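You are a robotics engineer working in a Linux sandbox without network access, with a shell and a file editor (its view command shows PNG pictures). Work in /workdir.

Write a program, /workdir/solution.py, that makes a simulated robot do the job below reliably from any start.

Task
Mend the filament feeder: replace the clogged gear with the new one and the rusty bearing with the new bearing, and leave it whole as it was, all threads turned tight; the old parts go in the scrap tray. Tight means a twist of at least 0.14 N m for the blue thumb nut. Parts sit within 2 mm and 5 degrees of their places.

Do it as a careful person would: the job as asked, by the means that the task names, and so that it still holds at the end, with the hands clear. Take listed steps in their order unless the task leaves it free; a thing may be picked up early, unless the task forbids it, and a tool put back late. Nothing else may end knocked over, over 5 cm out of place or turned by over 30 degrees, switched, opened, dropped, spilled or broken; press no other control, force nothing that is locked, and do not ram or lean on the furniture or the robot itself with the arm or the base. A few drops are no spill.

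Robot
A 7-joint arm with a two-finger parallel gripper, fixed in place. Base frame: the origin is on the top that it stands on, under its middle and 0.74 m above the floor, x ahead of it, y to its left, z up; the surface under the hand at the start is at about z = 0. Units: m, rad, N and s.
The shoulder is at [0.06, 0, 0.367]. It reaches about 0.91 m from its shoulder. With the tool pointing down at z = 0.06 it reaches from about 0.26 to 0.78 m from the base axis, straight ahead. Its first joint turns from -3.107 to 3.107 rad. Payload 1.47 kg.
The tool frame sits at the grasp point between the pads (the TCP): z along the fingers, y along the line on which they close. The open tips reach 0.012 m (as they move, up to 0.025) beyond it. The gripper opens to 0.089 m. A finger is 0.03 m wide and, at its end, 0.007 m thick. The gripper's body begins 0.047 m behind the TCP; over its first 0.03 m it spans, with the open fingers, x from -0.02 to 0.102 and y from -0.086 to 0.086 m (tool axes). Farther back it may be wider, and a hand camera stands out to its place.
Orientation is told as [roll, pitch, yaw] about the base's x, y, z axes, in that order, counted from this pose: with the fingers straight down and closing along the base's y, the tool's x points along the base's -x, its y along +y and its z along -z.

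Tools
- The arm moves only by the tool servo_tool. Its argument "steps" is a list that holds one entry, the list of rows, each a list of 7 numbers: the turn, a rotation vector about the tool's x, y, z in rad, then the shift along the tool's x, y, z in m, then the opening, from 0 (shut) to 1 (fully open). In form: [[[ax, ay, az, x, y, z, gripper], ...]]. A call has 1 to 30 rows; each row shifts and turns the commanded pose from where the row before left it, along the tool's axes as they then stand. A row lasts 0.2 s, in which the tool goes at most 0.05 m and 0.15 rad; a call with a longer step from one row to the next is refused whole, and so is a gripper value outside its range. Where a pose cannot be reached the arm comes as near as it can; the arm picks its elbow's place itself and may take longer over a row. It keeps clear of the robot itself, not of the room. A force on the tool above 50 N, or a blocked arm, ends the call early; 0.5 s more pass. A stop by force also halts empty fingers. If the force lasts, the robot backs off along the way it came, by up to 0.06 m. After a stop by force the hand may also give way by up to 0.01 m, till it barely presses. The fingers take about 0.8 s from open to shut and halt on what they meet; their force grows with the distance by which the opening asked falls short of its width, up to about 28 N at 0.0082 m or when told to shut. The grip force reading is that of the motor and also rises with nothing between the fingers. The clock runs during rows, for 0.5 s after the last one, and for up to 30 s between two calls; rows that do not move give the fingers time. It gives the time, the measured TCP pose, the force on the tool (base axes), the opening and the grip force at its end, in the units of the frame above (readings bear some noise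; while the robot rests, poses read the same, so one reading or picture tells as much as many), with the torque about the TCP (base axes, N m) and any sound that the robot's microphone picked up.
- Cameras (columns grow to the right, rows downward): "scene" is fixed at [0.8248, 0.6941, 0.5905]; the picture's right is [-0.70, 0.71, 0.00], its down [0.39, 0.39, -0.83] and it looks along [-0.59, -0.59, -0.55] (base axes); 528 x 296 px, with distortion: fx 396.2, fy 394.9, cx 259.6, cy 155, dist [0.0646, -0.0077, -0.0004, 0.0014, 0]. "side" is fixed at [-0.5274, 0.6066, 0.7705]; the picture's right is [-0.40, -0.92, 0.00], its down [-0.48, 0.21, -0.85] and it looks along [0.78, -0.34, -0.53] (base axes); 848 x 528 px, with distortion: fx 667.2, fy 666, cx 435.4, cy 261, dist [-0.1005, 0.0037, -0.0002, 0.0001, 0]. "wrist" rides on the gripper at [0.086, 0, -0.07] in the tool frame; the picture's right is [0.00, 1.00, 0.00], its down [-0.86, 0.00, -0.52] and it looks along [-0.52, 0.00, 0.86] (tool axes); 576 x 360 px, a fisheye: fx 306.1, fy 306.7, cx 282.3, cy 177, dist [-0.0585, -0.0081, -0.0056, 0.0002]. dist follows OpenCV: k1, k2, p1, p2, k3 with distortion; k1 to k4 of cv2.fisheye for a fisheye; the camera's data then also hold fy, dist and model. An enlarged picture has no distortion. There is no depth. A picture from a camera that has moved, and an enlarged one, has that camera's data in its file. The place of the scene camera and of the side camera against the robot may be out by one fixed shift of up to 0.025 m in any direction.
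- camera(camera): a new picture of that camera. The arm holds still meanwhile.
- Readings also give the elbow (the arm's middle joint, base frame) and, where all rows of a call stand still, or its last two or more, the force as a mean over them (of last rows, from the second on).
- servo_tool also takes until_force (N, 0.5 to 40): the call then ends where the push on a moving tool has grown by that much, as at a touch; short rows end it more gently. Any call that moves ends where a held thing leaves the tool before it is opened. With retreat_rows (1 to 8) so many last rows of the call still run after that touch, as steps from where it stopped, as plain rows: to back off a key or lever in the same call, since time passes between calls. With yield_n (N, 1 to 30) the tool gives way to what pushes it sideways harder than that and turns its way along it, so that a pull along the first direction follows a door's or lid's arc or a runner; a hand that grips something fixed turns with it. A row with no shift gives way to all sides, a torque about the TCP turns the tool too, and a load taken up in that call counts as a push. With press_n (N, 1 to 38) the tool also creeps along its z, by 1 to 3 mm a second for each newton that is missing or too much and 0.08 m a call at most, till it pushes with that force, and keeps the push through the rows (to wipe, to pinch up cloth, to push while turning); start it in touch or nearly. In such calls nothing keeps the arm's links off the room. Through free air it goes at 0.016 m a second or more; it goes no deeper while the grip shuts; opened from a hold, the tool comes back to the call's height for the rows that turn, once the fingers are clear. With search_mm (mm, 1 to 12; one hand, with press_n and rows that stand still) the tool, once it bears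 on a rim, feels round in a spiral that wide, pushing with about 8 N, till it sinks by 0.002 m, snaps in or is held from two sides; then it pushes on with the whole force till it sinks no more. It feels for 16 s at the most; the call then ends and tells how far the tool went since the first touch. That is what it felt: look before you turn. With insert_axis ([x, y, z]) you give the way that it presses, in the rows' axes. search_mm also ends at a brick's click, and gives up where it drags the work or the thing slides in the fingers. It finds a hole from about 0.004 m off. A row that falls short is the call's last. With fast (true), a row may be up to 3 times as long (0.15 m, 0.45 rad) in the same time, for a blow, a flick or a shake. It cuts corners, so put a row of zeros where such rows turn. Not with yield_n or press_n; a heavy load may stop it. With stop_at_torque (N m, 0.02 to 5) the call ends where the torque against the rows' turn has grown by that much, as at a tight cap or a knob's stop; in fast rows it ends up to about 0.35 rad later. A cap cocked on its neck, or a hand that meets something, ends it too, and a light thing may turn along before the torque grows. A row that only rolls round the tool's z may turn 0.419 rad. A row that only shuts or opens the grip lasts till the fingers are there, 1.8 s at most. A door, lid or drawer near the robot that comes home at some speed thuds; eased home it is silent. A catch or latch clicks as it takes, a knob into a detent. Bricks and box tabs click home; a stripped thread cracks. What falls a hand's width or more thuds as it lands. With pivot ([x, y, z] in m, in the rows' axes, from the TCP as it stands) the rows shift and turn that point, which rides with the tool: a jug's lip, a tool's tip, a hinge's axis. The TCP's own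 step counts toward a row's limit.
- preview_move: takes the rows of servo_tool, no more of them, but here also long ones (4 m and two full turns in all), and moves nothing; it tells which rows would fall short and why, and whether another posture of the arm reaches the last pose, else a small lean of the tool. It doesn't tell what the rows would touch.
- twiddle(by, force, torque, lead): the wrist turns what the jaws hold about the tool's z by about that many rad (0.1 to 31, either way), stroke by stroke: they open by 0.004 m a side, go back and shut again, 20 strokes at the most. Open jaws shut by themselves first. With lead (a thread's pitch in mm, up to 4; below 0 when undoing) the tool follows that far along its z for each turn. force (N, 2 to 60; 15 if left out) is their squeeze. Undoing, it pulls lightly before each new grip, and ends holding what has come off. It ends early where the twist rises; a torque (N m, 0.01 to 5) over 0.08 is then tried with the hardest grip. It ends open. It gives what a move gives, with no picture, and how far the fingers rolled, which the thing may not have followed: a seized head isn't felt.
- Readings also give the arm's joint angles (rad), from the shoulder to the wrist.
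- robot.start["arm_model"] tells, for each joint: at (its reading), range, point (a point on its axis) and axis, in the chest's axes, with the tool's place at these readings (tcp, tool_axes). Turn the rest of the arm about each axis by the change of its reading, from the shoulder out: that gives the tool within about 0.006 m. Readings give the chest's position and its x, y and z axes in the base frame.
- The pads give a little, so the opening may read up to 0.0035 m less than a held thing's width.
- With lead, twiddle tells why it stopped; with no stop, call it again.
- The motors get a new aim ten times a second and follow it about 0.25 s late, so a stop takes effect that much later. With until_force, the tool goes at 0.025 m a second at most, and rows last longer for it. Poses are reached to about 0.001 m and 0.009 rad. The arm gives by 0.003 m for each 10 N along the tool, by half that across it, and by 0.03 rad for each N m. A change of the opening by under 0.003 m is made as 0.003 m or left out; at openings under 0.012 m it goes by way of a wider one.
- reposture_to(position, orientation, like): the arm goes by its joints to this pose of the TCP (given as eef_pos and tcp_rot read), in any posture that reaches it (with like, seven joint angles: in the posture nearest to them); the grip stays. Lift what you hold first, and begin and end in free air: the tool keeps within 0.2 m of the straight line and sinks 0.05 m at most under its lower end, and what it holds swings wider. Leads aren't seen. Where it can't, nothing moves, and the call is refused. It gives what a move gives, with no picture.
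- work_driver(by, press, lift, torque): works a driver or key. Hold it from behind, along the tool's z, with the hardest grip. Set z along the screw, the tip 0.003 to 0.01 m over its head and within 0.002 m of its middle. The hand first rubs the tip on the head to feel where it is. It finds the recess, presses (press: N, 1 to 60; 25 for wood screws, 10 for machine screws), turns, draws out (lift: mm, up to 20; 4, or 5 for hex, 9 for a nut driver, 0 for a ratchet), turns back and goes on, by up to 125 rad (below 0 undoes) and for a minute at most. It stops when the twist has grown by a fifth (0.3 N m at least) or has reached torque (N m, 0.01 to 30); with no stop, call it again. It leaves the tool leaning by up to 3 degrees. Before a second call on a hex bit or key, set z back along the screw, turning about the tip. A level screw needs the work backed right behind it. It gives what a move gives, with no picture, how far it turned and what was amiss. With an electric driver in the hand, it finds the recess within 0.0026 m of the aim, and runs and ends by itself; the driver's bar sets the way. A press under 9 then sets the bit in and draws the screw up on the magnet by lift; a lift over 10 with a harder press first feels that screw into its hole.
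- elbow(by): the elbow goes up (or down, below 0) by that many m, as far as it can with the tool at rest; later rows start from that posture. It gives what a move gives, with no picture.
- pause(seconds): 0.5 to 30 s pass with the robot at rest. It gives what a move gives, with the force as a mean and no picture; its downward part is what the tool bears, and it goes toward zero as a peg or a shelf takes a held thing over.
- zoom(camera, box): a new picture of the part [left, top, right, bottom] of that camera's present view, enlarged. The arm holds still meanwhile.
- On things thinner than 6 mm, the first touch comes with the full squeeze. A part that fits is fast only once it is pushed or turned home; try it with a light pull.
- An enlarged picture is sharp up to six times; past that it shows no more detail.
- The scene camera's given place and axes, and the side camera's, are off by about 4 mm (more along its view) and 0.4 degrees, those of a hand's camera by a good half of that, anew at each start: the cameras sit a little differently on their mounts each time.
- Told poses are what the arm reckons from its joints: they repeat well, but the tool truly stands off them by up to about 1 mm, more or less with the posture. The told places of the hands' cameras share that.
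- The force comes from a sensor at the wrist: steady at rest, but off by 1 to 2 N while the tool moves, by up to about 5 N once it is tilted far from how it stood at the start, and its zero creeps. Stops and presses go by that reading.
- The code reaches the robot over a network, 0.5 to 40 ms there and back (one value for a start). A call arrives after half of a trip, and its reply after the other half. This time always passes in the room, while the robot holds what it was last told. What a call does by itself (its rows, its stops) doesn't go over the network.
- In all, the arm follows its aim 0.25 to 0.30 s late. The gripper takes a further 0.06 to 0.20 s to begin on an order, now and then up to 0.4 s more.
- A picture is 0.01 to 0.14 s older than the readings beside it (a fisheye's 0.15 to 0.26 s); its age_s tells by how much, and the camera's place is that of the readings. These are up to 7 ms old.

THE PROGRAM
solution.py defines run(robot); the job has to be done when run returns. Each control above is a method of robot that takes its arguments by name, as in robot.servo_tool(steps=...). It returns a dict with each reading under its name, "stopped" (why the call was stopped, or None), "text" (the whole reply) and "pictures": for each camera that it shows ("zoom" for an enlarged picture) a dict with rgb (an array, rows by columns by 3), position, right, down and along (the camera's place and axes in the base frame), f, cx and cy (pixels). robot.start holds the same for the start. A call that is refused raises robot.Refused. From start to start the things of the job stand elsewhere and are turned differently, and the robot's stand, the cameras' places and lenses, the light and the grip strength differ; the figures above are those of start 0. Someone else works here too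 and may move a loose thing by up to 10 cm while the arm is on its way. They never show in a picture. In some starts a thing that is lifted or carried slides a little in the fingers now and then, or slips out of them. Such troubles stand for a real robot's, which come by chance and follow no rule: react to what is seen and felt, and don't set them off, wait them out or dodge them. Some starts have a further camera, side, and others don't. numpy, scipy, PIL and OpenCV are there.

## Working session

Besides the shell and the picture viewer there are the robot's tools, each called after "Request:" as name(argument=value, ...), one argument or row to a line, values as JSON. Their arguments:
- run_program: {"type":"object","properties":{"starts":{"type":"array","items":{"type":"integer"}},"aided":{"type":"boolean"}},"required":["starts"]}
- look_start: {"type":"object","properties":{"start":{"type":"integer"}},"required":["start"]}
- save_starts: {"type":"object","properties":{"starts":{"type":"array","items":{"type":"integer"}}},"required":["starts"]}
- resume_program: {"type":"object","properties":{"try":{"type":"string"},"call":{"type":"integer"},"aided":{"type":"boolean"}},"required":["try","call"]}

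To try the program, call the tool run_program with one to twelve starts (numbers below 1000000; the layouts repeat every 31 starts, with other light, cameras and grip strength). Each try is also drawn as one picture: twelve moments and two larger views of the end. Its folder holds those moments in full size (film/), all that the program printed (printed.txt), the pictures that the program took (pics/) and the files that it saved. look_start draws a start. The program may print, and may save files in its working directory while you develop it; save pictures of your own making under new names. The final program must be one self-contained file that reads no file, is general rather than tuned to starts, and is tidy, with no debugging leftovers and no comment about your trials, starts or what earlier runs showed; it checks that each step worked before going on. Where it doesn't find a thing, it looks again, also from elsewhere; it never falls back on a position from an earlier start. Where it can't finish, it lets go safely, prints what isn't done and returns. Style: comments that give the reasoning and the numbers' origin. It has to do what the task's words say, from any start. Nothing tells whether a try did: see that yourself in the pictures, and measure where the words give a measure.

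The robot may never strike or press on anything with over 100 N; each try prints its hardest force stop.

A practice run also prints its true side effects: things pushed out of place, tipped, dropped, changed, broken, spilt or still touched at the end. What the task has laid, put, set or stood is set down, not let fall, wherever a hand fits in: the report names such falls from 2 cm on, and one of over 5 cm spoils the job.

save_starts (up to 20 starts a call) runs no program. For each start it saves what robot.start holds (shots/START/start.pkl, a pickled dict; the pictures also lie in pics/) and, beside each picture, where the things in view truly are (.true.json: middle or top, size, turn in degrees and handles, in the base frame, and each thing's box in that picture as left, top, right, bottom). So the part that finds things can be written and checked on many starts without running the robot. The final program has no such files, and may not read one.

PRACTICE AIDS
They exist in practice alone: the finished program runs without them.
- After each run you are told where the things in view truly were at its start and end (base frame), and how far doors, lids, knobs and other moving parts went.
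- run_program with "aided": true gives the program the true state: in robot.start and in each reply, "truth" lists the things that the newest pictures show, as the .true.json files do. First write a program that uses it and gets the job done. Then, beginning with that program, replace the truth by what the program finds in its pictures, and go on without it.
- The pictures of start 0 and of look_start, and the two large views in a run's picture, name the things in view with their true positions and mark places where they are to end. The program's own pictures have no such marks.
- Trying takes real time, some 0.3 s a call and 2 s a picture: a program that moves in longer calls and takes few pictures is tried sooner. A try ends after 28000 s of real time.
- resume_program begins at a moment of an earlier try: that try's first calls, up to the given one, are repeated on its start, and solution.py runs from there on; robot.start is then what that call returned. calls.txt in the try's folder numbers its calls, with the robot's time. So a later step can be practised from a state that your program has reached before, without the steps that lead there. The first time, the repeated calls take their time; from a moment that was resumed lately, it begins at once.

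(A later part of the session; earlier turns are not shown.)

```bash
cd /workdir; sed -n 900,1330p solution.py
```

```text
        steps = ((points[..., :2] - self.corner) / self.CELL).round()
        return np.clip(steps, 0, self.CELLS - 1).astype(np.int32)

    def cell(self, point):
        return self.indices(point) @ [self.CELLS, 1]

    def depth(self, region):
        """How far each cell lies inside a region."""
        return ndimage.distance_transform_edt(region.reshape(self.CELLS, -1)).ravel() * self.CELL

    def footprint(self, bodies):
        """The cells under bodies, each given by points on it."""
        covered = np.zeros((self.CELLS, self.CELLS), np.uint8)
        for body in bodies:
            cv2.fillConvexPoly(covered, cv2.convexHull(self.indices(body)[:, ::-1].copy()), 1)
        return covered.ravel() > 0

    def put(self, thing, pose):
        """Note where a loose thing stands. Where its twin was thought to stand, they swap."""
        for twin in self.things:
            if twin.kind is thing.kind and twin.pose and length(twin.pose.p - pose.p) < 10 * MM:
                twin.pose = thing.pose
        thing.pose, thing.fitted = pose, False
        self.bare &= ~self.footprint([pose.at(thing.kind.body)])

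    def update(self, view):
        """Map the table from a view; what it cannot see stays as it was. Looks flatter than 35
        degrees hide too much behind each thing to count."""
        steep = np.flatnonzero(length((self.cells - view.pose.p)[:, :2]) < 1.4 * view.pose.p[2])
        table = ndimage.binary_erosion(view.mask(TABLE), border_value=1)
        self.bare[steep] &= ~view.sees(self.cells[steep], margin=6 * MM)
        self.bare[steep] |= view.sample(table, self.cells[steep])
        # Blue specks, as in the leaflet's print, are not table: ask for 25 square cm in one piece.
        pieces = ndimage.label(self.bare.reshape(self.CELLS, -1))[0].ravel()
        self.bare &= np.bincount(pieces)[pieces] * self.CELL ** 2 > 0.0025

    def standing(self):
        """The things whose place is known: fitted, or where no view has shown bare table since."""
        return [thing for thing in self.things if thing.fitted or (thing.pose and self.bare[
            self.cell((thing.pose.at(thing.kind.body) + thing.pose.p) / 2)].mean() < 0.5)]

    def bodies(self, but=None):
        """Points on the feeder, on the arm's mount and on each thing whose place is known."""
        return [self.feeder.at(FEEDER.tops(3 * MM)), ROBOT_PLATE.tops(8 * MM)] + [
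            thing.pose.at(thing.kind.body) for thing in self.standing() if thing is not but]

    def unknown_heights(self):
        """For each cell, the height of what is neither table nor a known thing. The pictures do
        not tell it, so it is taken to rise from its edge as steeply as the leaflet does."""
        unknown = ~self.bare & (self.depth(~self.footprint(self.bodies())) > 10 * MM)
        return unknown * (15 * MM + 2.5 * self.depth(unknown))

    def clear_spot(self, point):
        """The nearest spot to a point over which the hand can roll at the height of travel: its
        camera stands out by 0.1 m."""
        cells = self.cells[self.depth(self.unknown_heights() < TRAVEL_HEIGHT) > 0.12]
        return cells[length(cells - point).argmin()]

    def may_lie_at(self, point, kind, view):
        """Whether something that a view shows there is within reach and on the bench, the feeder
        or the tray. The leaflet pictures every part; the hand must not go to it or behind it."""
        distance = length((point - self.feeder.p)[:2])
        if distance > 0.45 or not 0.14 < bearing_of(point)[1] < 0.85 or not -0.03 < point[2] < 0.12:
            return False
        way = self.cell(np.linspace(self.feeder.p, point))
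        # By its width the block for spares counts as 0.09 m high, and a tray not yet found as more.
        if kind is not TRAY and self.unknown_heights()[way].max() > 0.11:
            return False
        trays = [thing.pose for thing in self.things if thing.kind is TRAY and thing.pose]
        return (distance < 0.08 + kind.length / 2
                or any(TRAY.solid.clearance(tray, point * [[1, 1, 0]]) < 9 * MM for tray in trays)
                or view.share(BENCH, point + circle(kind.length / 2 + 15 * MM)) > 0.5)

    def choose(self, options, thing):
        """The best option for the hand round a thing, with the arm's strain and any lack of room
        for the hand added to its cost."""
        known, heights = np.vstack(self.bodies(but=thing)), self.unknown_heights()
        other = (self.cells + np.outer(heights, UP))[(0 < heights) & (heights < 0.4)]
        best_cost, best = np.inf, None
        for option in sorted(options, key=lambda option: option.cost):
            cost, pose, width, opening = option
            if cost >= best_cost:
                break
            run_up = pose.moved(z=-RUN_UP)
            cost += max(strain(pose), strain(run_up.at_height(TRAVEL_HEIGHT)))
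            if cost >= best_cost:
                continue
            hand = Solid(HAND_BOXES + finger_boxes(width, opening))
            lowest = pose.at(fingertips(width, opening))[:, 2].min()
            room, likely_room = (min(hand.clearance(end, points) for end in (pose, run_up)) / MM
                                 for points in (known[known[:, 2] > lowest - 0.5 * MM], other))
            # Places are known to about 1 mm: 6 mm of room is ample, and under 2 mm is a risk.
            cost += 0.1 * max(0, 6 - room) + 0.3 * max(0, 2 - room) + 0.04 * max(0, 8 - likely_room)
            if room > 0.5 and cost < best_cost:
                best_cost, best = cost, option
        if best is None:
            raise Retry(f"the hand has no room for the {thing.kind.name}")
        return best


RUN_UP = 35 * MM            # the last stretch to a grip or a set-down runs along the fingers
TIP_GAP = 1.5 * MM          # between the fingertips and what a gripped thing stands on


def fingertips(width, opening):
    """The outer corners of the fingertips, as far out and down as they come while they shut."""
    return np.array(list(itertools.product([-1, 1], [-1, 1], [1]))) * [
        PAD_HALF_WIDTH, opening / 2 + PAD_THICKNESS, tip_reach(width)]


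def grip_axes(kind, pose):
    """The hand's orientations that close across a thing's width or on its faces."""
    if kind.round and pose.tilt > 0.01:     # start with a level line of closing
        pose = pose.turned(z=np.arctan2(pose.R[2, 1], pose.R[2, 0]))
    closings = [turn(z=spin) for spin in np.radians(range(0, 360, 10 if kind.round else 180))]
    closings += [turn(x=np.pi / 2), turn(x=-np.pi / 2)]
    for closing, lean in itertools.product(closings, np.radians(range(-180, 180, 5))):
        axes = pose.R @ closing @ FINGERS_DOWN @ turn(y=lean)
        pitch, bank = np.arcsin(np.clip(axes[2, :2], -1, 1))
        in_range = abs(pitch - np.clip(pitch, *PITCH_RANGE)) < 0.02
        # Banked by over 30 degrees, the lower finger meets the table before it gets round a thing.
        if axes[2, 2] < -0.5 and in_range and abs(bank) < 0.53:
            yield axes


def grips(kind, pose):
    """All ways to take a thing.

    A grip straight along the bore costs nothing. Any other costs 1 or more, as the thing must
    then be put down and taken anew; it serves for things that are far, hemmed in or fallen over.
    """
    floor = max(0.0, pose.at(kind.body)[:, 2].min())
    if floor > 2 * MM:      # not the table, so its height is only as good as the pictures
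        floor += 1.5 * MM
    offsets = np.array([0, -10, 10] if kind.round else [0, -12, 12, -26, 26]) * MM
    for axes in grip_axes(kind, pose):
        centred = Grip(kind, Pose([0, 0, 0], axes.T @ pose.R))
        width, to_do = centred.width, centred.way_down()[1]
        # The larger gap keeps the fingertips over the feeder's stand, 5 mm high.
        for x, margin, gap in itertools.product(offsets, (7 * MM, 2.5 * MM), (TIP_GAP, 5.8 * MM)):
            drop = (fingertips(width, width + 2 * margin) @ axes[2]).min()
            z = (pose.p[2] - x * axes[2, 0] + drop - floor - gap) / axes[2, 2]
            if centred.tilt < 0.01:
                z = max(z, tip_reach(width) + TIP_GAP - kind.height / 2)
            grip = Grip(kind, Pose([x, 0, z], centred.R))
            contact = grip.contact()
            if contact < 2.9 * MM:
                continue
            cost = 0.08 * max(0, 7 - contact / MM) + (margin < 5 * MM) * (0.3 + 0.5 * pose.tilt)
            if centred.tilt > 0.01 or not grip.fit_to_mount():
                cost += 1 + to_do + 30 * abs(x)
            yield Option(cost, Pose(pose.p - axes @ grip.p, axes), width, width + 2 * margin)


def set_downs(grip, pitch, spots, floor):
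    """All ways to bring the held thing down on one of the (cost, place) spots."""
    opening = grip.width + 10 * MM
    low_points = np.vstack([grip.at(grip.kind.body), fingertips(grip.width, opening)])
    pitched = FINGERS_DOWN @ turn(y=pitch)
    z = floor - (low_points @ pitched[2]).min()
    for (cost, spot), roll in itertools.product(spots, np.radians(range(-120, 121, 15))):
        axes = turn(z=bearing_of(spot)[0] + roll) @ pitched
        yield Option(cost, Pose(spot - axes @ grip.p, axes).at_height(z), grip.width, opening)


def strain_to_stand_up(kind, pose):
    """How ill the next grip suits the arm, where a thing is left on its rim at that pose."""
    if pose.tilt < 0.5:
        return 0.0
    top = np.arctan2(pose.R[1, 2], pose.R[0, 2])
    hands = [Pose(pose.p, turn(z=heading) @ FINGERS_DOWN @ turn(y=PITCH_RANGE[0]))
             for heading in ([top, top + np.pi] if kind.either_way_up else [top])]
    return min(1.0, *(strain(hand.moved(z=-2 * RUN_UP).at_height(TRAVEL_HEIGHT)) for hand in hands))


# ---------------------------------------------------------------------------------------------
# Looking
# ---------------------------------------------------------------------------------------------

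class Eyes:
    """Carries the hand camera about to find and measure things."""

    def __init__(self, robot, arm):
        self.robot, self.arm = robot, arm
        self.scene = None
        self.mount = np.zeros(6)
        self.lens = Camera(robot.start["pictures"]["wrist"])
        self.lens_on_tool = arm.measured.inverse() @ self.lens.told

    def screens(self, but=None):
        """The solids on the bench that may hide something."""
        if self.scene is None:
            return []
        return [(FEEDER, self.scene.feeder), (ROBOT_PLATE, BASE)] + [
            (thing.kind.solid, thing.pose) for thing in self.scene.standing()
            if thing not in (but, self.arm.held)]

    def view(self, box=None, subject=None):
        """The hand camera's whole picture, or a part of it enlarged."""
        if box is None:
            picture = self.robot.camera(camera="wrist")["pictures"]["wrist"]
        else:
            picture = self.robot.zoom(camera="wrist", box=box)["pictures"]["zoom"]
        arm, gap = self.arm, self.arm.reading["opening"]
        fingers = Solid(np.array(finger_boxes(gap, gap)) + [-2, 2] * 3)     # with 2 mm to spare
        screens = self.screens(subject) + [(fingers, arm.measured)]
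        if arm.held not in (None, subject):
            screens.append((arm.held.kind.solid, arm.measured @ arm.grip))
        view = View(picture, screens)
        view.correct(self.mount)
        return view

    def zoom(self, point, radius, subject=None):
        self.lens.pose = self.arm.measured @ self.lens_on_tool
        return self.view(self.lens.box_round(point, radius), subject)

    def go(self, pose):
        """Go to a pose to look from, with empty fingers out of the view."""
        self.arm.rise()
        if not self.arm.held:
            self.arm.open(FULL_OPENING)
        self.arm.travel(pose)

    def feeder_from_afar(self):
        """The feeder's rough pose from the fixed cameras. The hand moves aside if it hides it."""
        start = to_polar(self.arm.pose)
        for aside in ([0, 0, 0], [0, 0.12, 0.05], [0.2, 0, 0.1], [-0.2, 0, 0.1]):
            if any(aside):
                self.arm.move(Pose(from_polar(*start[:3] + aside).p, self.arm.pose.R))
            for name in sorted(set(self.robot.start["pictures"]) - {"wrist"}):
                whole = View(self.robot.camera(camera=name)["pictures"][name])
                _, pose = find_feeder(whole)
                if pose is None:
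                    continue
                box = whole.box_round(pose.at([0, 0, PLATE_TOP]), 0.12)
                enlarged = View(self.robot.zoom(camera=name, box=box)["pictures"]["zoom"])
                score, pose = find_feeder(enlarged)
                if score > FEEDER_SCORE:
                    return pose
        raise Retry("the feeder is not to be seen")

    def measure_feeder(self):
        """The feeder's exact pose; the same pictures tell how the hand camera sits."""
        rough = self.feeder_from_afar()
        azimuth, radius = bearing_of(rough.p)
        # Between these distances the elbow stays over the shoulder, clear of a wall behind it.
        self.arm.unfold(azimuth, np.clip(radius + 0.03, 0.42, 0.55), 0.38)
        score, rough = find_feeder(self.zoom(rough.at([0, 0, PLATE_TOP]), 0.12))
        if score < FEEDER_SCORE:
            raise Retry("the feeder is not under the hand")
        azimuth, radius = bearing_of(rough.p)
        views = []
        for z, roll, sideways in [(0.21, -1.1, 0), (0.145, -2.2, 0.025), (0.145, -1.1, -0.025),
                                  (0.145, 0, 0.035), (0.145, 0, -0.035), (0.145, 1.1, 0.025),
                                  (0.145, 2.2, -0.025)]:
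            self.go(from_polar(azimuth, max(radius, z + 0.12), z, roll=roll).moved(y=sideways))
            views.append(self.zoom(rough.at([0, 0, POST_TOP]), 0.06))
        feeder, self.mount, misfit = calibrate(views, rough)
        if misfit > 0.4 * MM:
            raise Retry("the pictures of the feeder do not agree")
        return feeder

    def viewpoints(self, point, subject):
        """Poses that put the camera on four sides of a point, those with a free view first."""
        spot = point if subject.kind is TRAY else self.scene.clear_spot(point)
        azimuth, radius = bearing_of(spot)
        pitch = 0.35 if radius > UPRIGHT_REACH else 0.0     # leaning so, the hand reaches 0.72 m
        z = TRAVEL_HEIGHT + max(0.0, point[2] - 0.05)
        poses = [from_polar(azimuth, np.clip(radius, LEAST_REACH, 0.72), z, pitch, roll=roll)
                 for roll in (-0.6, 0.6, 1.9, -1.9)]
        round_it = point + circle(12 * MM)

        def hidden(pose):
            eye = pose.at(self.lens_on_tool.p)
            return max(solid.hides(place, eye, round_it).mean().round(1)
                       for solid, place in self.screens(subject))

        return sorted(poses, key=hidden)

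    def overviews(self):
        """Goes to poses high over the bench, one after the other, and maps the table from each."""
        azimuth, _ = bearing_of(self.scene.feeder.p)
        for radius, pitch, roll in [(0.62, 0.25, 0), (0.40, 0, 0), (0.5, 0, -1.5), (0.5, 0, 1.5)]:
            self.go(from_polar(azimuth, radius, 0.35, pitch, roll=roll))
            self.scene.update(self.view())
            yield

    def tiles(self):
        """The present view in six overlapping parts, each enlarged three times."""
        width, height = self.lens.size
        side = int(width / 3)
        return [self.view([left, top, left + side, top + side])
                for top in (0, int(0.38 * height))
                for left in (int(share * width) for share in (0.06, 0.333, 0.606))]

    def sightings(self, thing, views):
        """Places where the views show something like the thing, the likeliest first."""
        kind, found = thing.kind, []
        for view, look in itertools.product(views, kind.looks):
            for outline in view.outlines(look, self.scene.feeder.at([0, 0, kind.height / 2]), 0.5):
                if outline.cut.mean() > 0.7:
                    continue
                pose, misfit = locate(look, [outline])
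                if misfit < 2 * kind.tolerance and self.scene.may_lie_at(pose.p, kind, view):
                    found.append((misfit, outline.place))   # one view tells its distance badly
        known = [other.pose.p for other in self.scene.things
                 if other.kind is kind and other is not thing and other.fitted]
        for _, place in sorted(found, key=lambda sighting: sighting[0]):
            if all(length((place - other)[:2]) > 25 * MM for other in known):
                known.append(place)
                yield place

    def places_to_try(self, thing):
        """Where the thing was; then what shows round there, all over the bench, and at last from
        close by round the feeder and the tray, which hide the most."""
        def round_about(point):
            for pose in self.viewpoints(point, thing):
                self.go(pose)
                yield from self.sightings(thing, [self.zoom(point, 0.14, thing)])

        if thing.pose is not None:
            yield thing.pose.p
            yield from round_about(thing.pose.p)
        for _ in self.overviews():
            yield from self.sightings(thing, self.tiles())
        yield from round_about(self.scene.feeder.at([0, 0, POST_TOP]))
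        for other in self.scene.things:
            if other.kind is TRAY and other is not thing and other.pose is not None:
                yield from round_about(other.pose.p)

    def agreed_pose(self, thing, place, views):
        """The thing's pose near a place, on which the most views agree, two at least; or None."""
        seen = nearest_outlines(thing.kind, place, views)
        for count in range(len(views), 1, -1):
            fits = [locate(look, some) for look, outlines in seen.items()
                    for some in itertools.combinations(outlines, count)
                    if sum(1 - outline.cut.mean() for outline in some) > 0.8]
            for pose, misfit in sorted(fits, key=lambda result: result[1]):
                if misfit < thing.kind.tolerance and any(
                        self.scene.may_lie_at(pose.p, thing.kind, view) for view in views):
                    return top_up(thing, pose, views)
        return None

    def measure(self, thing, place):
        """The thing's pose, or None if it is not at that place. Two views do for one that stands
        flat on the table; any other is harder to judge and gets four."""
        kind, views = thing.kind, []
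        for viewpoint in self.viewpoints(place, thing):
            self.go(viewpoint)
            self.scene.update(self.view())
            views.append(self.zoom(place, kind.length / 2 + 35 * MM, thing))
            if len(views) == 2:
                if not any(nearest_outlines(kind, place, views).values()):
                    return None
                pose = self.agreed_pose(thing, place, views)
                if pose and pose.tilt < 0.001:
                    return pose
        return self.agreed_pose(thing, place, views)

    def find(self, thing, doubted=False):
        """Note where a loose thing is. If its last place is doubted, all others are tried first."""
        places = self.places_to_try(thing)
        if doubted:
            others = (place for place in places if length(place - thing.pose.p) > 40 * MM)
            places = itertools.chain(others, [thing.pose.p])
        for place in places:
            pose = self.measure(thing, place)
            if pose is not None:
                self.scene.put(thing, pose)
                return
        raise GiveUp(f"the {thing.kind.name} is nowhere to be seen")

    def still_there(self, thing):
        """A last look before the fingers go down round a thing: its outline is where it was, or
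        at least no table shows in its place."""
        kind, pose = thing.kind, thing.pose
        view = self.zoom(pose.p, kind.length / 2 + 15 * MM, thing)
        return view.share(TABLE, pose.at(0.6 * kind.body)) < 0.1 or any(
            np.median(np.abs(outline.misfit(kind, pose))) < 1.5
            for outline in view.outlines(kind, pose.p, 30 * MM))

# ---------------------------------------------------------------------------------------------
# The job
# ---------------------------------------------------------------------------------------------

ATTEMPTS = 16               # for one step; standing a fallen part up uses up to four of them
THREAD_LEAD = 1 * MM / (2 * np.pi)
THREAD_LENGTH = 6 * MM      # a nut slides down its stud till it is that far from its seat
STROKE = 4.0                # one turning stroke, half of it to either side of the wrist's middle
TIGHT = 0.14                # N m, as asked for
SEAT_TOLERANCE = 1.5 * MM   # the 2 mm allowed, less the error of a touch
PAD_PUSH = 14               # N: the pads slip from about 16 N on
HOME_PUSH = 37              # N: push fits go home with 35 N at the most


class Job:
    def __init__(self, robot):
        self.arm = Arm(robot)
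        self.eyes = Eyes(robot, self.arm)
        self.refused = robot.Refused
        self.scene = None
        self.knob, self.cover = Thing(KNOB, fitted=True), Thing(COVER, fitted=True)
        self.nuts = [Thing(NUT, x, fitted=True) for x in (-STUD_X, STUD_X)]
        self.old_gear = Thing(OLD_GEAR, fitted=True)
        self.old_bearing = Thing(OLD_BEARING, PIN_X, fitted=True)
        self.new_gear, self.new_bearing = Thing(NEW_GEAR), Thing(NEW_BEARING, PIN_X)
        self.tray = Thing(TRAY)
        self.failed_grips = []
        self.idle_twist = 0.0       # what the sensor reads with open fingers

    def steps(self):
        """The bearing leaves no room for the fingers at the gear: it goes out first and in last."""
        yield "find the feeder", self.find_feeder
        for thing in (self.tray, self.new_gear, self.new_bearing):
            yield f"find the {thing.kind.name}", partial(self.eyes.find, thing)
        for part in (self.knob, *self.nuts, self.cover):
            yield f"take off the {part.kind.name}", partial(self.lay_aside, part)
        yield "find the rusty bearing", self.find_bearing_side
        for part in (self.old_bearing, self.old_gear):
            yield f"take out the {part.kind.name}", partial(self.take_out, part)
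        for part in (self.new_gear, self.new_bearing, self.cover, *self.nuts, self.knob):
            yield f"fit the {part.kind.name}", partial(self.mount, part)
        for part in (self.old_bearing, self.old_gear):
            yield f"see that the {part.kind.name} is in the scrap tray", partial(self.scrap, part)
        yield "take the hand away", self.stand_clear

    def attempt(self, step):
        self.failed_grips = []
        for _ in range(ATTEMPTS):
            try:
                self.withdraw()
```

```bash
cd /workdir; sed -n 1330,1734p solution.py
```

```text
                self.withdraw()
                return step()
            except (Retry, self.refused, ValueError) as trouble:    # the last: a fit broke down
                print(f"Again: {trouble}.")
        raise GiveUp(f"it failed {ATTEMPTS} times")

    def withdraw(self):
        """Get the hand up and clear, letting go of whatever it was not meant to carry."""
        if not self.arm.held and self.arm.opening == 0:
            self.arm.open(self.arm.reading["opening"] + 8 * MM)
        self.arm.rise()

    def stand_clear(self):
        """End high over the bench, half way out, where the elbow stands over the shoulder."""
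        self.eyes.go(from_polar(bearing_of(self.scene.feeder.p)[0], 0.42, 0.3))

    def let_go(self):
        """Empty the hand and raise it. What it holds goes down on bare table, failing that on
        whatever is below."""
        arm = self.arm
        with contextlib.suppress(GiveUp):
            self.attempt(lambda: arm.held and self.put_on_table())
        if arm.held:
            with contextlib.suppress(Retry, self.refused):
                arm.move(arm.pose.at_height(0), 2 * MM, until_force=2.5)
                arm.open(arm.grip.width + 10 * MM)
                arm.rise()

    # Finding -----------------------------------------------------------------------------------

    def find_feeder(self):
        things = [self.knob, *self.nuts, self.cover, self.old_gear, self.old_bearing,
                  self.new_gear, self.new_bearing, self.tray]
        self.scene = self.eyes.scene = Scene(self.eyes.measure_feeder(), things)

    def find_bearing_side(self):
        """Closed, the feeder looks the same from both ends. Open, the rust shows which is which."""
        feeder = self.scene.feeder
        outer_ring = circle(9.75 * MM, FOOT_HEIGHT[OLD_BEARING] + OLD_BEARING.height)
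        for viewpoint in self.eyes.viewpoints(feeder.at([0, 0, PIN_TOP]), self.old_bearing):
            self.eyes.go(viewpoint)
            view = self.eyes.zoom(feeder.at([0, 0, PIN_TOP]), 45 * MM)
            ahead, behind = (view.sample(view.mask(RUST), feeder.moved(x=x).at(outer_ring)).mean()
                             for x in (PIN_X, -PIN_X))
            if abs(ahead - behind) > 0.35:
                self.scene.feeder = feeder if ahead > behind else feeder.turned(z=np.pi)
                self.old_bearing.pose = self.scene.seat(self.old_bearing)
                return
        raise Retry("the rusty bearing does not show")

    # Taking ------------------------------------------------------------------------------------

    def over_seat(self, part):
        """The hand over a part's post: closing across the feeder, where the other posts leave
        room; for a nut, with the wrist in the middle of its range."""
        seat = self.scene.seat(part)
        middle = from_polar(*bearing_of(seat.p), TRAVEL_HEIGHT)
        return middle if part.kind is NUT else middle.turned(z=wrap(middle.yaw - seat.yaw, np.pi))

    def take(self, part):
        """Get the part into the fingers from wherever it is."""
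        if self.arm.held is part:
            return
        if not part.fitted:
            self.eyes.find(part, doubted=len(self.failed_grips) % 3 == 2)
            offset = part.pose.p - self.scene.seat(part).p
            part.fitted = length(offset[:2]) < 3 * MM and part.pose.tilt < 0.2
        (self.take_off if part.fitted else self.pick_up)(part)
        part.fitted = False
        self.arm.rise()

    def grip_on_post(self, part, tips):
        """Grip a part on its post, with the fingertips that far above its seat."""
        arm, kind = self.arm, part.kind
        hand = self.over_seat(part).at_height(FOOT_HEIGHT[kind] + tips + tip_reach(kind.width))
        arm.travel(hand)
        arm.open(kind.width + 12 * MM)
        part.fitted = False     # till the fingers have found it; otherwise the eyes must
        arm.lower(hand)
        if not arm.shut_on(kind.width):
            raise Retry(f"the {kind.name} is not on its post")
        part.fitted = True
        arm.hold(part, self.scene.seat(part))

    def take_off(self, part):
        arm, kind = self.arm, part.kind
        # Over the cover, turning fingers need more room; the tight bearing needs all of the pads.
        self.grip_on_post(part, {NUT: 3 * MM, OLD_BEARING: -0.5 * MM}.get(kind, TIP_GAP))
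        if kind is NUT:
            lifted = self.unscrew()
            arm.hold(part, self.scene.seat(part).moved(z=THREAD_LENGTH + lifted))
        if kind in (OLD_BEARING, NEW_BEARING):
            arm.wiggle(-8 * MM)
        if kind in (OLD_BEARING, NEW_BEARING, KNOB):
            arm.wiggle(-9 * MM)
        self.lift_off()

    def lift_off(self):
        """Raise the held part, slowly while it is on a post, so that it cannot cock and jam."""
        arm = self.arm
        clear = POST_TOP + arm.grip.p[2] + arm.held.kind.height / 2
        arm.move(arm.pose.at_height(max(arm.pose.p[2], clear) + 2 * MM), 3 * MM)

    def grope_for(self, gear):
        """Feel for the black gear where it does not show: on the shaft, and on the black plate to
        either side of it. Take it if it is there."""
        arm, width = self.arm, gear.kind.width
        opening = 64 * MM       # the plate is 40 mm wide, and the gear may overhang it
        for x in (0.0, STUD_X / 2 - MM, MM - STUD_X / 2):
            place = self.scene.seat(gear).moved(x=x)
            hand = Pose(place.p, self.over_seat(gear).R)
            arm.travel(hand)
            arm.open(opening)
            arm.lower(hand.at_height(PLATE_TOP + 3 * MM + tip_reach(width)))
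            if arm.shut_on(width):
                arm.hold(gear, place)
                self.lift_off()
                return
            arm.open(opening)

    def pick_up(self, part):
        arm, kind = self.arm, part.kind

        def failures(pose):
            return sum(length(rotvec(pose.R.T @ failed.R)) < 0.5
                       for failed in self.failed_grips if length(pose.p - failed.p) < 8 * MM)

        options = [option.dearer(failures(option.pose)) for option in grips(kind, part.pose)]
        _, hand, width, opening = self.scene.choose(options, part)
        self.failed_grips.append(hand)      # till it has worked
        arm.travel(hand.moved(z=-RUN_UP))
        arm.open(opening)
        arm.lower(hand.moved(z=-RUN_UP))
        if not self.eyes.still_there(part):
            raise Retry(f"the {kind.name} is no longer where it was")
        arm.lower(hand, 2 * MM)
        if not arm.shut_on(width):
            raise Retry(f"the fingers missed the {kind.name}")
        self.failed_grips.clear()
        arm.hold(part, part.pose)

    # Putting down ------------------------------------------------------------------------------

    def set_down(self, hand, opening):
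        """Lower the held thing till it bears, and let it go.

        An unseen slide makes it touch early by up to 12 mm; the cover may also have swung.
        """
        arm, thing = self.arm, self.arm.held
        swing, slide = (thing.kind.length - thing.kind.width) / 2, 12 * MM
        arm.lower(hand.at_height(hand.p[2] + swing + slide))
        if not any(way and arm.move(Pose(arm.pose.p - way * UP, hand.R), step, until_force=force)
                   for way, step, force in [(swing, 4 * MM, 5), (slide + 6 * MM, 1 * MM, 2.5)]):
            raise Retry(f"nothing bears the {thing.kind.name}")
        self.scene.put(thing, arm.measured @ arm.grip)
        arm.move(Pose(arm.pose.p + 0.3 * MM * UP, hand.R))     # so that the pads do not drag it
        arm.open(opening)
        arm.rise()

    def put_on_table(self):
        """Stand the held thing on bare table near the feeder, with room for the open fingers."""
        arm, scene, thing = self.arm, self.scene, self.arm.held

        def spare():
            scene.update(self.eyes.view())
            return scene.depth(scene.bare) - thing.kind.length / 2

        pitch, _ = arm.grip.way_down()
        arm.rest()
        room, radius = spare(), bearing_of(scene.cells)[1]
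        cost = 2 * length(scene.cells - scene.feeder.p) + 30 * np.maximum(0, 40 * MM - room)
        nearest = 0.29 + 0.2 * max(pitch, 0)    # fingers that point outward bring the wrist inward
        usable = np.flatnonzero((room > 15 * MM) & (nearest < radius) & (radius < 0.62))
        spots = [(cost[i], scene.cells[i]) for i in usable[np.argsort(cost[usable])][:3000:25]]
        options = [option.dearer(strain_to_stand_up(thing.kind, option.pose @ arm.grip))
                   for option in set_downs(arm.grip, pitch, spots, 0.0)]
        _, hand, _, opening = scene.choose(options, thing)
        arm.travel(hand)
        if spare()[scene.cell(hand.at(arm.grip.p))] < 8 * MM:
            raise Retry("the spot on the table is no longer free")
        self.set_down(hand, opening)

    def lay_aside(self, part):
        self.take(part)
        self.put_on_table()

    def shows_in_tray(self, part):
        """Whether the part lies where it was left, with the tray's red floor round it."""
        place = part.pose.p
        floor = circle(17 * MM, TRAY_FLOOR) + place * [1, 1, 0]
        for viewpoint in self.eyes.viewpoints(place, part)[:2]:
            self.eyes.go(viewpoint)
            view = self.eyes.zoom(place, 35 * MM, part)
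            if view.share(PALE_RED, floor) > 0.6 and any(
                    view.outlines(look, place, 12 * MM) for look in part.kind.looks):
                return True
        return False

    def scrap(self, part):
        """See to it that an old part lies in the tray."""
        arm, tray = self.arm, self.tray
        loose = not (part.fitted or arm.held is part)
        if loose and self.shows_in_tray(part):
            return
        self.eyes.find(tray)
        if loose:       # it may have rolled in the tray, or have been moved with it
            self.eyes.find(part)
            if (abs(tray.pose.local(part.pose.p)) < TRAY.size / 2).all():
                return
        self.take(part)
        # Clear of the walls, and of the middle, so that there is room for the next part as well.
        # A tray close to the arm's foot is only reached with the hand leaning outward.
        options = []
        for pitch in (0.0, -0.35):
            spots = [(5 * abs(y) + 5 * abs(abs(x) - 20 * MM) - 2 * pitch, tray.pose.at([x, y, 0]))
                     for x in np.linspace(-45, 45, 13) * MM for y in np.linspace(-30, 30, 9) * MM]
            options += set_downs(arm.grip, pitch, spots, TRAY_FLOOR)
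        _, hand, _, opening = self.scene.choose(options, part)
        arm.travel(hand)
        spot = hand.moved(*arm.grip.p).at_height(TRAY_FLOOR).p
        if self.eyes.zoom(spot, 25 * MM).share(PALE_RED, spot + circle(13 * MM)) < 0.75:
            raise Retry("the tray is no longer where it was")
        self.set_down(hand, opening)
        if not self.shows_in_tray(part):
            raise Retry(f"the {part.kind.name} does not show in the tray")

    def take_out(self, part):
        """Scrap an old part. One that has fallen off the feeder and cannot be got at does not hold
        up the repair; the last steps try again."""
        def step():
            if part.kind is OLD_GEAR and not (part.fitted or self.arm.held):
                self.grope_for(part)
            self.scrap(part)

        with contextlib.suppress(GiveUp):
            self.attempt(step)
        if part.fitted:
            raise GiveUp(f"the {part.kind.name} is still on its post")
        self.let_go()

    # Fitting -----------------------------------------------------------------------------------

    def mount(self, part):
        arm, kind = self.arm, part.kind
        if arm.held:        # after a mishap it may sit anyhow in the fingers: take it anew
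            self.put_on_table()
        self.take(part)
        if not arm.grip.fit_to_mount():
            raise Retry(f"the {kind.name} needs a straighter grip")
        arm.sounds.clear()
        self.slide_on(part)
        part.fitted, part.pose = True, self.scene.seat(part)
        if kind is NUT:
            self.screw_down()
        gap = self.wring_down(part) if kind is NEW_BEARING else self.feel_gap(part)
        if kind is KNOB and abs(gap) < 3 * MM:
            gap -= self.snap_on()
        if abs(gap) > SEAT_TOLERANCE:
            raise Retry(f"the {kind.name} is not down on its seat")
        arm.rise()

    def slide_on(self, part):
        """Bring the held part down its post as far as it slides; feel for the bore if need be."""
        arm, kind = self.arm, part.kind
        # The thread, the press fit and the knob's catch begin that far above the seat.
        catch = {NUT: THREAD_LENGTH, NEW_BEARING: 11 * MM, KNOB: 1 * MM}.get(kind, 0)
        rest = FOOT_HEIGHT[kind] + catch
        way = (PIN_TOP if kind is NEW_BEARING else POST_TOP) - rest
        x, _, foot = arm.grip.at([0, 0, -kind.height / 2])

        def short():
            """A part that has slid in the fingers stops early too, but not by as much."""
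            return arm.measured.p[2] - foot - rest > min(0.42 * way, 10 * MM)

        hand = self.over_seat(part).moved(x=-x).at_height(rest + way + foot + 3 * MM)
        arm.travel(hand)
        arm.lower(hand, 3 * MM)
        for _ in range(3):
            if not arm.feel(arm.pose.p[2] - foot - rest + 8 * MM, 6):
                break
            if not short():
                return
            arm.feel_round()
        raise Retry(f"the {kind.name} does not go on its post")

    def feel_gap(self, part):
        """Let the part go and touch its top lightly. Gives how far it stands above its seat."""
        arm, kind = self.arm, part.kind
        opening = 0.0 if kind is KNOB else min(14 * MM, kind.width - 5 * MM)    # astride the post
        home = FOOT_HEIGHT[kind] + kind.height + tip_reach(opening)
        hand, start = self.over_seat(part), 8 * MM
        if kind is NEW_BEARING:     # it may still stand 11 mm high; keep the fingers off the gear
            hand, start = Pose(hand.p + 2 * MM * self.scene.feeder.R[:, 0], hand.R), 13 * MM
        arm.open(kind.width + 10 * MM)
        arm.move(arm.pose.at_height(home + start + 6 * MM), 8 * MM)
        arm.open(opening)
        arm.lower(hand.at_height(home + start))
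        if not arm.feel(start + 4 * MM, 3):
            raise Retry(f"the {kind.name} is not on its post")
        return arm.measured.p[2] - home

    def wring_down(self, bearing):
        """Twist the held bearing down its pin, gripping it anew as the pads creep. Gives the gap
        that is left. Fingertips astride the pin are no help: half open, they buckle at 20 N."""
        arm = self.arm
        gap = arm.pose.at(arm.grip.p)[2] - bearing.pose.p[2]
        for _ in range(6):
            if arm.held is None:
                self.grip_on_post(bearing, gap + 3 * MM)
            idle = arm.push
            for share in (1 / 3, 1 / 3, 1 / 3, 0):      # by parts, so that a jam is felt in time
                if arm.push - idle < PAD_PUSH + 3:
                    arm.wiggle(share * (gap + PAD_PUSH * GIVE))
            arm.move(arm.pose.at_height(arm.measured.p[2]))
            gap = self.feel_gap(bearing)
            if gap < SEAT_TOLERANCE / 2:
                break
        return gap

    def snap_on(self):
        """Push on the knob with shut fingers till its catch is heard. Gives how far it sank."""
        arm = self.arm
        top, idle = arm.measured.p[2], arm.push
        for _ in range(25):
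            if "snap" in str(arm.sounds):
                return top - arm.measured.p[2]
            if arm.push - idle > HOME_PUSH:
                break
            arm.follow([arm.pose.moved(z=3 * GIVE)])
        raise Retry("the knob has not snapped on")

    # Threads -----------------------------------------------------------------------------------

    def regrip_nut(self, hand, roll):
        """Let the nut go, and grip it again with the hand rolled from that pose by that angle."""
        arm = self.arm
        arm.open(NUT.width + 8 * MM)
        now = wrap(hand.yaw - arm.pose.yaw)
        arm.move(hand.turned(z=now))
        arm.roll(roll - now)
        self.idle_twist = arm.twist
        if not arm.shut_on(NUT.width):
            raise Retry("the thumb nut is not on its stud")

    def unscrew(self):
        """Undo the gripped nut till a light pull lifts it. Gives how far that pull lifted it."""
        arm, hand = self.arm, self.arm.pose
        lead = STROKE * THREAD_LEAD
        for risen in np.arange(0, 2 * THREAD_LENGTH, lead):
            self.regrip_nut(hand.moved(z=-min(risen, THREAD_LENGTH)), STROKE / 2)
            arm.roll(-STROKE, -lead)
            height = arm.measured.p[2]
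            if risen + lead > THREAD_LENGTH and not arm.feel(-4 * MM, 4):
                return arm.measured.p[2] - height
        raise Retry("the thumb nut does not come off")

    def screw_down(self):
        """Run the nut down its thread, stroke by stroke, till it is tight."""
        arm = self.arm
        seated = from_polar(*bearing_of(self.scene.seat(arm.held).p),
                            FOOT_HEIGHT[NUT] + 3 * MM + tip_reach(NUT.width))
        arm.roll(STROKE / 2, STROKE / 2 * THREAD_LEAD)      # so that the thread holds it
        arm.open(NUT.width + 8 * MM)
        left = THREAD_LENGTH - STROKE / 2 * THREAD_LEAD
        for _ in range(20):     # twice the strokes that the thread is long
            hand = seated.moved(z=-max(left, 0))
            self.regrip_nut(hand, -STROKE / 2)
            # Half speed near the seat, where the stop by torque has to act in time.
            stopped = arm.roll(STROKE, STROKE * THREAD_LEAD, 0.41 if left > 1.3 * MM else 0.2,
                               stop_at_torque=0.12)
            left -= (wrap(hand.yaw - arm.pose.yaw) + STROKE / 2) * THREAD_LEAD
            if stopped and self.tighten(seated.moved(z=-max(left, 0))):
                return
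        raise Retry("the thumb nut does not get tight")

    def tighten(self, hand):
        """Turn the nut on by small steps and read the twist after each. Tells whether it is tight.

        On its seat the twist grows by 0.04 N m a step, till the pads slip at about twice what is
        asked for. Slipping pads make the readings scatter, so their median counts.
        """
        self.regrip_nut(hand, -0.4)
        twists = []
        for _ in range(16):
            self.arm.roll(0.04)
            twists.append(self.arm.twist - self.idle_twist)
            if len(twists) >= 3 and min(twists[-3:]) > 1.5 * TIGHT:
                return True
            if len(twists) >= 5 and max(twists) < 0.5 * TIGHT:
                return False
        return np.median(twists[-8:]) > TIGHT + 0.01


def run(robot):
    job = Job(robot)
    steps = list(job.steps())
    for index, (_, step) in enumerate(steps):
        try:
            job.attempt(step)
        except GiveUp as reason:
            job.let_go()
            left = "; ".join(name for name, _ in steps[index:])
            print(f"Stopped, as {reason}. Not done: {left}.")
            return
    print("The feeder is mended and the old parts are in the scrap tray.")
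```

```bash
cd /workdir; wc -l runs/045_start2767/calls.txt; head -5 runs/045_start2767/calls.txt | cut -c1-250; grep -n -i -E "force|stop" runs/045_start2767/calls.txt | cut -c1-200 | head -30
```

```text
698 runs/045_start2767/calls.txt
1 0.1 s camera
2 0.4 s zoom
3 1.9 s servo_tool
4 5.6 s reposture_to
5 6.4 s servo_tool
```

View /workdir/runs/045_start2767/film.png

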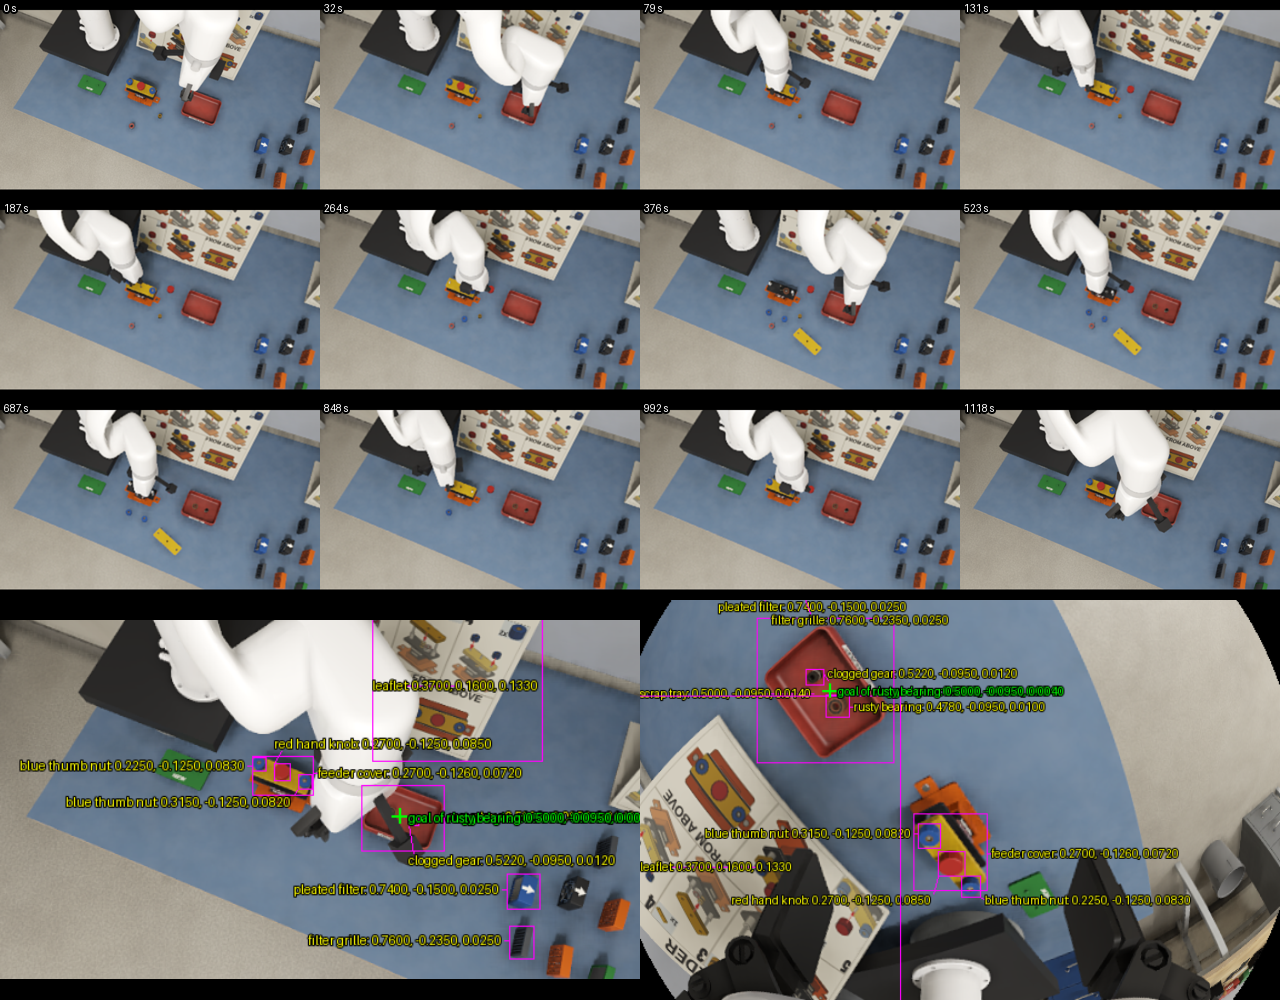

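```bash
cd /workdir; cat dev/build.sh; cat dev/lg.sh; cat dev/e.sh; cat dev/sum.sh; dev/build.sh dev; wc -l solution.py; tail -70 solution.py
```

```text
#!/bin/bash
# build.sh            -> final solution.py ; build.sh dev [extra.py] -> with logging hook
cd /workdir; cat src/[a-f]_*.py > solution.py
if [ "$1" = dev ]; then cat dev/hook.py >> solution.py; [ -n "$2" ] && cat dev/$2.py >> solution.py; fi
python -c "import ast;ast.parse(open('solution.py').read())" && wc -l solution.py
#!/bin/bash
# lg.sh RUN_startN from to : compact log lines
awk -v a=$2 -v b=$3 '{n=substr($1,2)+0} n>=a&&n<=b' /workdir/runs/$1/log.txt | grep -v "^\[[0-9]* [0-9]*s\] \(camera\|zoom\|locate\)" | sed -e 's/the force on the tool//; s/until_force/uf/; s/stop_at_torque/sat/; s/changed by as much.*/touch/; s/ [0-9]*s\]/]/; s/0\.\([0-9]\)/.\1/g; s/<\(take\|mount\)\b//g' | cut -c1-${W:-190}
#!/bin/bash
awk -v a=$2 -v b=$3 '{n=substr($1,2)+0} n>=a&&n<=b' /workdir/runs/$1/ev.txt | grep -v "measure scrap" | sed 's/  */ /g; s/ [0-9]*s\]/]/; s/0\.\([0-9]\)/.\1/g' | cut -c1-${W:-110}
#!/bin/bash
for d in /workdir/runs/$1_*; do echo "== ${d##*/}"; grep -E "Again|DROP|SHORT|FORCE|Stopped|mended|CRASH|Error" $d/ev.txt | sed -e 's/ [0-9]*s\]/]/; s/  */ /g; s/\. / /g; s/\.\]/]/g; s/Not done.*//; s/Again: //' | awk '/DROP/{d=$1} !($1==d&&/left the/){k=$0; sub(/^[^ ]* /,"",k); if(k==p){c++} else {if(c)print "   x"c+1; c=0; print}; p=k} END{if(c)print "   x"c+1}' | cut -c1-120; done
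1798 solution.py
1798 solution.py
        except GiveUp as reason:
            job.let_go()
            left = "; ".join(name for name, _ in steps[index:])
            print(f"Stopped, as {reason}. Not done: {left}.")
            return
    print("The feeder is mended and the old parts are in the scrap tray.")


# ======================= dev hook =======================
import pickle as _pk, time as _tm, traceback as _tb
np.set_printoptions(suppress=True,linewidth=200)
_S={'n':0,'t':0,'T':{},'pic':0}
def _log(*x,f='log.txt'):
    with open(f,'a') as h: h.write(f"[{_S['n']} {_S['t']:.0f}s] "+' '.join(map(str,x))+'\n')
def print(*x): _log(*x); _log(*x,f='ev.txt')
_NAME={'hand knob':'red hand knob','thumb nut':'blue thumb nut','cover':'feeder cover'}
def _truth(kind,p):
    c=_S['T'].get(_NAME.get(kind.name,kind.name))
    return c and min(c,key=lambda t:length(np.array(t['centre'])-p))
class _Proxy:
    def __init__(s,r): s.r=r; s.start=r.start; s.Refused=r.Refused; s.upd(r.start)
    def upd(s,r):
        new={}
        for t in r.get('truth') or []:
            if 'centre' in t: new.setdefault(t['name'],[]).append(t)
        _S['T'].update(new)
    def __getattr__(s,name):
        def call(**kw):
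            r=getattr(s.r,name)(**kw); _S['n']+=1; _S['t']=r.get('time_s',_S['t']); s.upd(r)
            who='<'.join(f.name for f in _tb.extract_stack()[-2:-6:-1] if f.name not in('follow','attempt','run','_w','view'))
            if name in('camera','zoom'):
                p=dict(list(r['pictures'].values())[0]); j=_S.get('job')
                p['rgb']=cv2.imencode('.png',p['rgb'][...,::-1])[1]; p['truth']=r.get('truth'); p['who']=who
                if j: p.update(mount=j.eyes.mount,tcp=(j.arm.measured.p,j.arm.measured.R),opening=j.arm.reading['opening'],feeder=j.scene and (j.scene.feeder.p,j.scene.feeder.R),held=j.arm.held and j.arm.held.kind.name,grip=j.arm.grip and (j.arm.grip.p,j.arm.grip.R))
                _pk.dump(p,open(f"p{_S['n']:04d}.pkl",'wb')); _log(name,who)
            else:
                if 'out of reach' in r['text']: print('SHORT',who,r['eef_pos'],[l[45:150] for l in r['text'].split('\n') if 'out of reach' in l])
                if r['stopped'] and ('limit' in r['stopped'] or 'blocked' in r['stopped']): print('FORCE',who,r['stopped'][:75])
                if r.get('heard') and 'thud' in str(r['heard']): print('THUD',who)
                o={k:v for k,v in kw.items() if k not in('steps','like','position','orientation','seconds')}
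                _log(who,len(kw.get('steps',[[]])[0]),o or '',*(f"{k}={r[v]}".replace(', ',',') for k,v in(('p','eef_pos'),('r','tcp_rot'),('F','wrist_force'),('o','opening'))),f"Mz={r['moment'][2]}",'e=%d,%d'%tuple(1000*(turn(z=-bearing_of(np.array(r['eef_pos']))[0])@(r['elbow']-SHOULDER))[:2]),r.get('heard') or '',(r['stopped'] or '')[10:70])
            return r
        return call
def _wrapm(cls,name,after):
    f=getattr(cls,name)
    def _w(s,*a,**k):
        t=_tm.process_time(); r=f(s,*a,**k); after(s,r,_tm.process_time()-t,*a); return r
    setattr(cls,name,_w)
def _wrapf(name,after):
    f=globals()[name]
    def _w(*a,**k):
        r=f(*a,**k); after(r,*a); return r
    globals()[name]=_w
def _err(kind,P):
    t=_truth(kind,P.p)
    return f"tilt {np.degrees(np.arccos(np.clip(P.R[2,2],-1,1))):.0f}"+(f"/{t['tilt']} err {((P.p-t['centre'])*1000).round(1)}" if t else '')
_wrapm(Eyes,'measure',lambda s,r,dt,th,pl: print('measure',th.kind.name,pl.round(3),'NONE' if r is None else _err(th.kind,r)))
_wrapm(Scene,'choose',lambda s,r,dt,o,th: print('choose',th.kind.name,to_polar(r[1])[1:].round(2),round(r[2]*1000),round(r[3]*1000),f'{dt:.1f}s'))
_wrapm(Arm,'feel_round',lambda s,r,dt: print('spiral',s.held.kind.name))
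_wrapm(Job,'snap_on',lambda s,r,dt,*a: print('pushed',s.arm.reading['wrist_force'][2]))
_wrapm(Job,'tighten',lambda s,r,dt,h: print('tighten',r))
_wrapm(Job,'feel_gap',lambda s,r,dt,p: print('gap',p.kind.name,round(r*1000,1)))
_wrapf('calibrate',lambda r,*a: print('calib',(r[1]*1000).round(1),round(r[2]*1000,2),_err(COVER,r[0].moved(z=.072)),round(np.degrees(r[0].yaw),2)))
_wrapf('find_feeder',lambda r,*a: _log('feeder score',round(r[0],2)))
_wrapf('locate',lambda r,k,o: _log('locate',k.name,len(o),r[0].p.round(4),f'misfit {r[1]*1000:.2f} cut',[round(x.cut.mean(),1).item() for x in o],_err(k,r[0])))
_wrapm(Job,'__init__',lambda s,*a: _S.update(job=s))
_run=run
def run(robot):
    try: globals().get('_main',_run)(_Proxy(robot))
    except Exception: print('CRASH',_tb.format_exc()[-900:])
```

Request:
run_program(
  starts=[2767,3208],
)

```text
start 2767: the program ran to its end; ended at 1030 s after 659 calls; force stops 0; side effects: none; picture: runs/046_start2767/film.png
truly, at the start (base frame, m): new gear middle [0.368, -0.183, 0.008], turned -159.0 degrees; new bearing middle [0.285, -0.258, 0.006], turned 89.0 degrees; feeder cover middle [0.27, -0.125, 0.072], turned 0.0 degrees; blue thumb nut middle [0.225, -0.125, 0.082], turned 0.0 degrees; blue thumb nut middle [0.315, -0.125, 0.082], turned 0.0 degrees; red hand knob middle [0.27, -0.125, 0.085], turned 0.0 degrees; rusty bearing middle [0.29, -0.125, 0.057], turned 0.0 degrees; feeder scrap top [0.5, -0.095, 0.004], turned 0.0 degrees; scrap tray middle [0.5, -0.095, 0.014], turned 0.0 degrees; leaflet middle [0.37, 0.16, 0.133], turned 0.0 degrees; pleated filter middle [0.74, -0.15, 0.025], turned 2.0 degrees; filter grille middle [0.76, -0.235, 0.025], turned 3.0 degrees
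truly, at the end (base frame, m): new gear middle [0.27, -0.125, 0.057], turned -129.0 degrees; new bearing middle [0.29, -0.125, 0.057], turned 159.0 degrees; feeder cover middle [0.27, -0.126, 0.072], turned 0.0 degrees; blue thumb nut middle [0.225, -0.125, 0.083], turned 36.0 degrees; blue thumb nut middle [0.315, -0.125, 0.082], turned 13.0 degrees; red hand knob middle [0.27, -0.125, 0.085], turned -13.0 degrees; clogged gear middle [0.522, -0.095, 0.012], turned -11.0 degrees; rusty bearing middle [0.476, -0.095, 0.01], turned -13.0 degrees; feeder scrap top [0.5, -0.095, 0.004], turned 0.0 degrees; scrap tray middle [0.5, -0.095, 0.014], turned 0.0 degrees; pleated filter middle [0.74, -0.15, 0.025], turned 2.0 degrees; leaflet middle [0.37, 0.16, 0.133], turned 0.0 degrees; filter grille middle [0.76, -0.235, 0.025], turned 3.0 degrees

start 3208: the program ran to its end; ended at 1084 s after 684 calls; force stops 0; side effects: none; picture: runs/046_start3208/film.png
truly, at the start (base frame, m): new gear middle [0.297, -0.43, 0.008], turned -148.0 degrees; new bearing middle [0.357, -0.4, 0.006], turned -71.0 degrees; feeder cover middle [0.225, -0.43, 0.072], turned 90.0 degrees; blue thumb nut middle [0.225, -0.475, 0.082], turned 90.0 degrees; blue thumb nut middle [0.225, -0.385, 0.082], turned 90.0 degrees; red hand knob middle [0.225, -0.43, 0.085], turned 90.0 degrees; feeder scrap top [0.195, -0.2, 0.004], turned 90.0 degrees; scrap tray middle [0.195, -0.2, 0.014], turned 90.0 degrees; pleated filter middle [0.25, 0.04, 0.025], turned 92.0 degrees; filter grille middle [0.335, 0.06, 0.025], turned 93.0 degrees
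truly, at the end (base frame, m): new gear middle [0.225, -0.43, 0.057], turned 172.0 degrees; new bearing middle [0.225, -0.41, 0.057], turned -101.0 degrees; feeder cover middle [0.225, -0.43, 0.071], turned 89.0 degrees; blue thumb nut middle [0.225, -0.475, 0.083], turned 114.0 degrees; blue thumb nut middle [0.225, -0.385, 0.082], turned 86.0 degrees; red hand knob middle [0.225, -0.43, 0.085], turned 76.0 degrees; clogged gear middle [0.209, -0.186, 0.012], turned 99.0 degrees; rusty bearing middle [0.194, -0.222, 0.01], turned 122.0 degrees; feeder scrap top [0.195, -0.2, 0.004], turned 90.0 degrees; leaflet middle [0.0, -0.502, 0.133], turned 87.0 degrees; scrap tray middle [0.195, -0.2, 0.014], turned 90.0 degrees; spares block middle [0.265, -0.63, 0.006], turned 90.0 degrees
```

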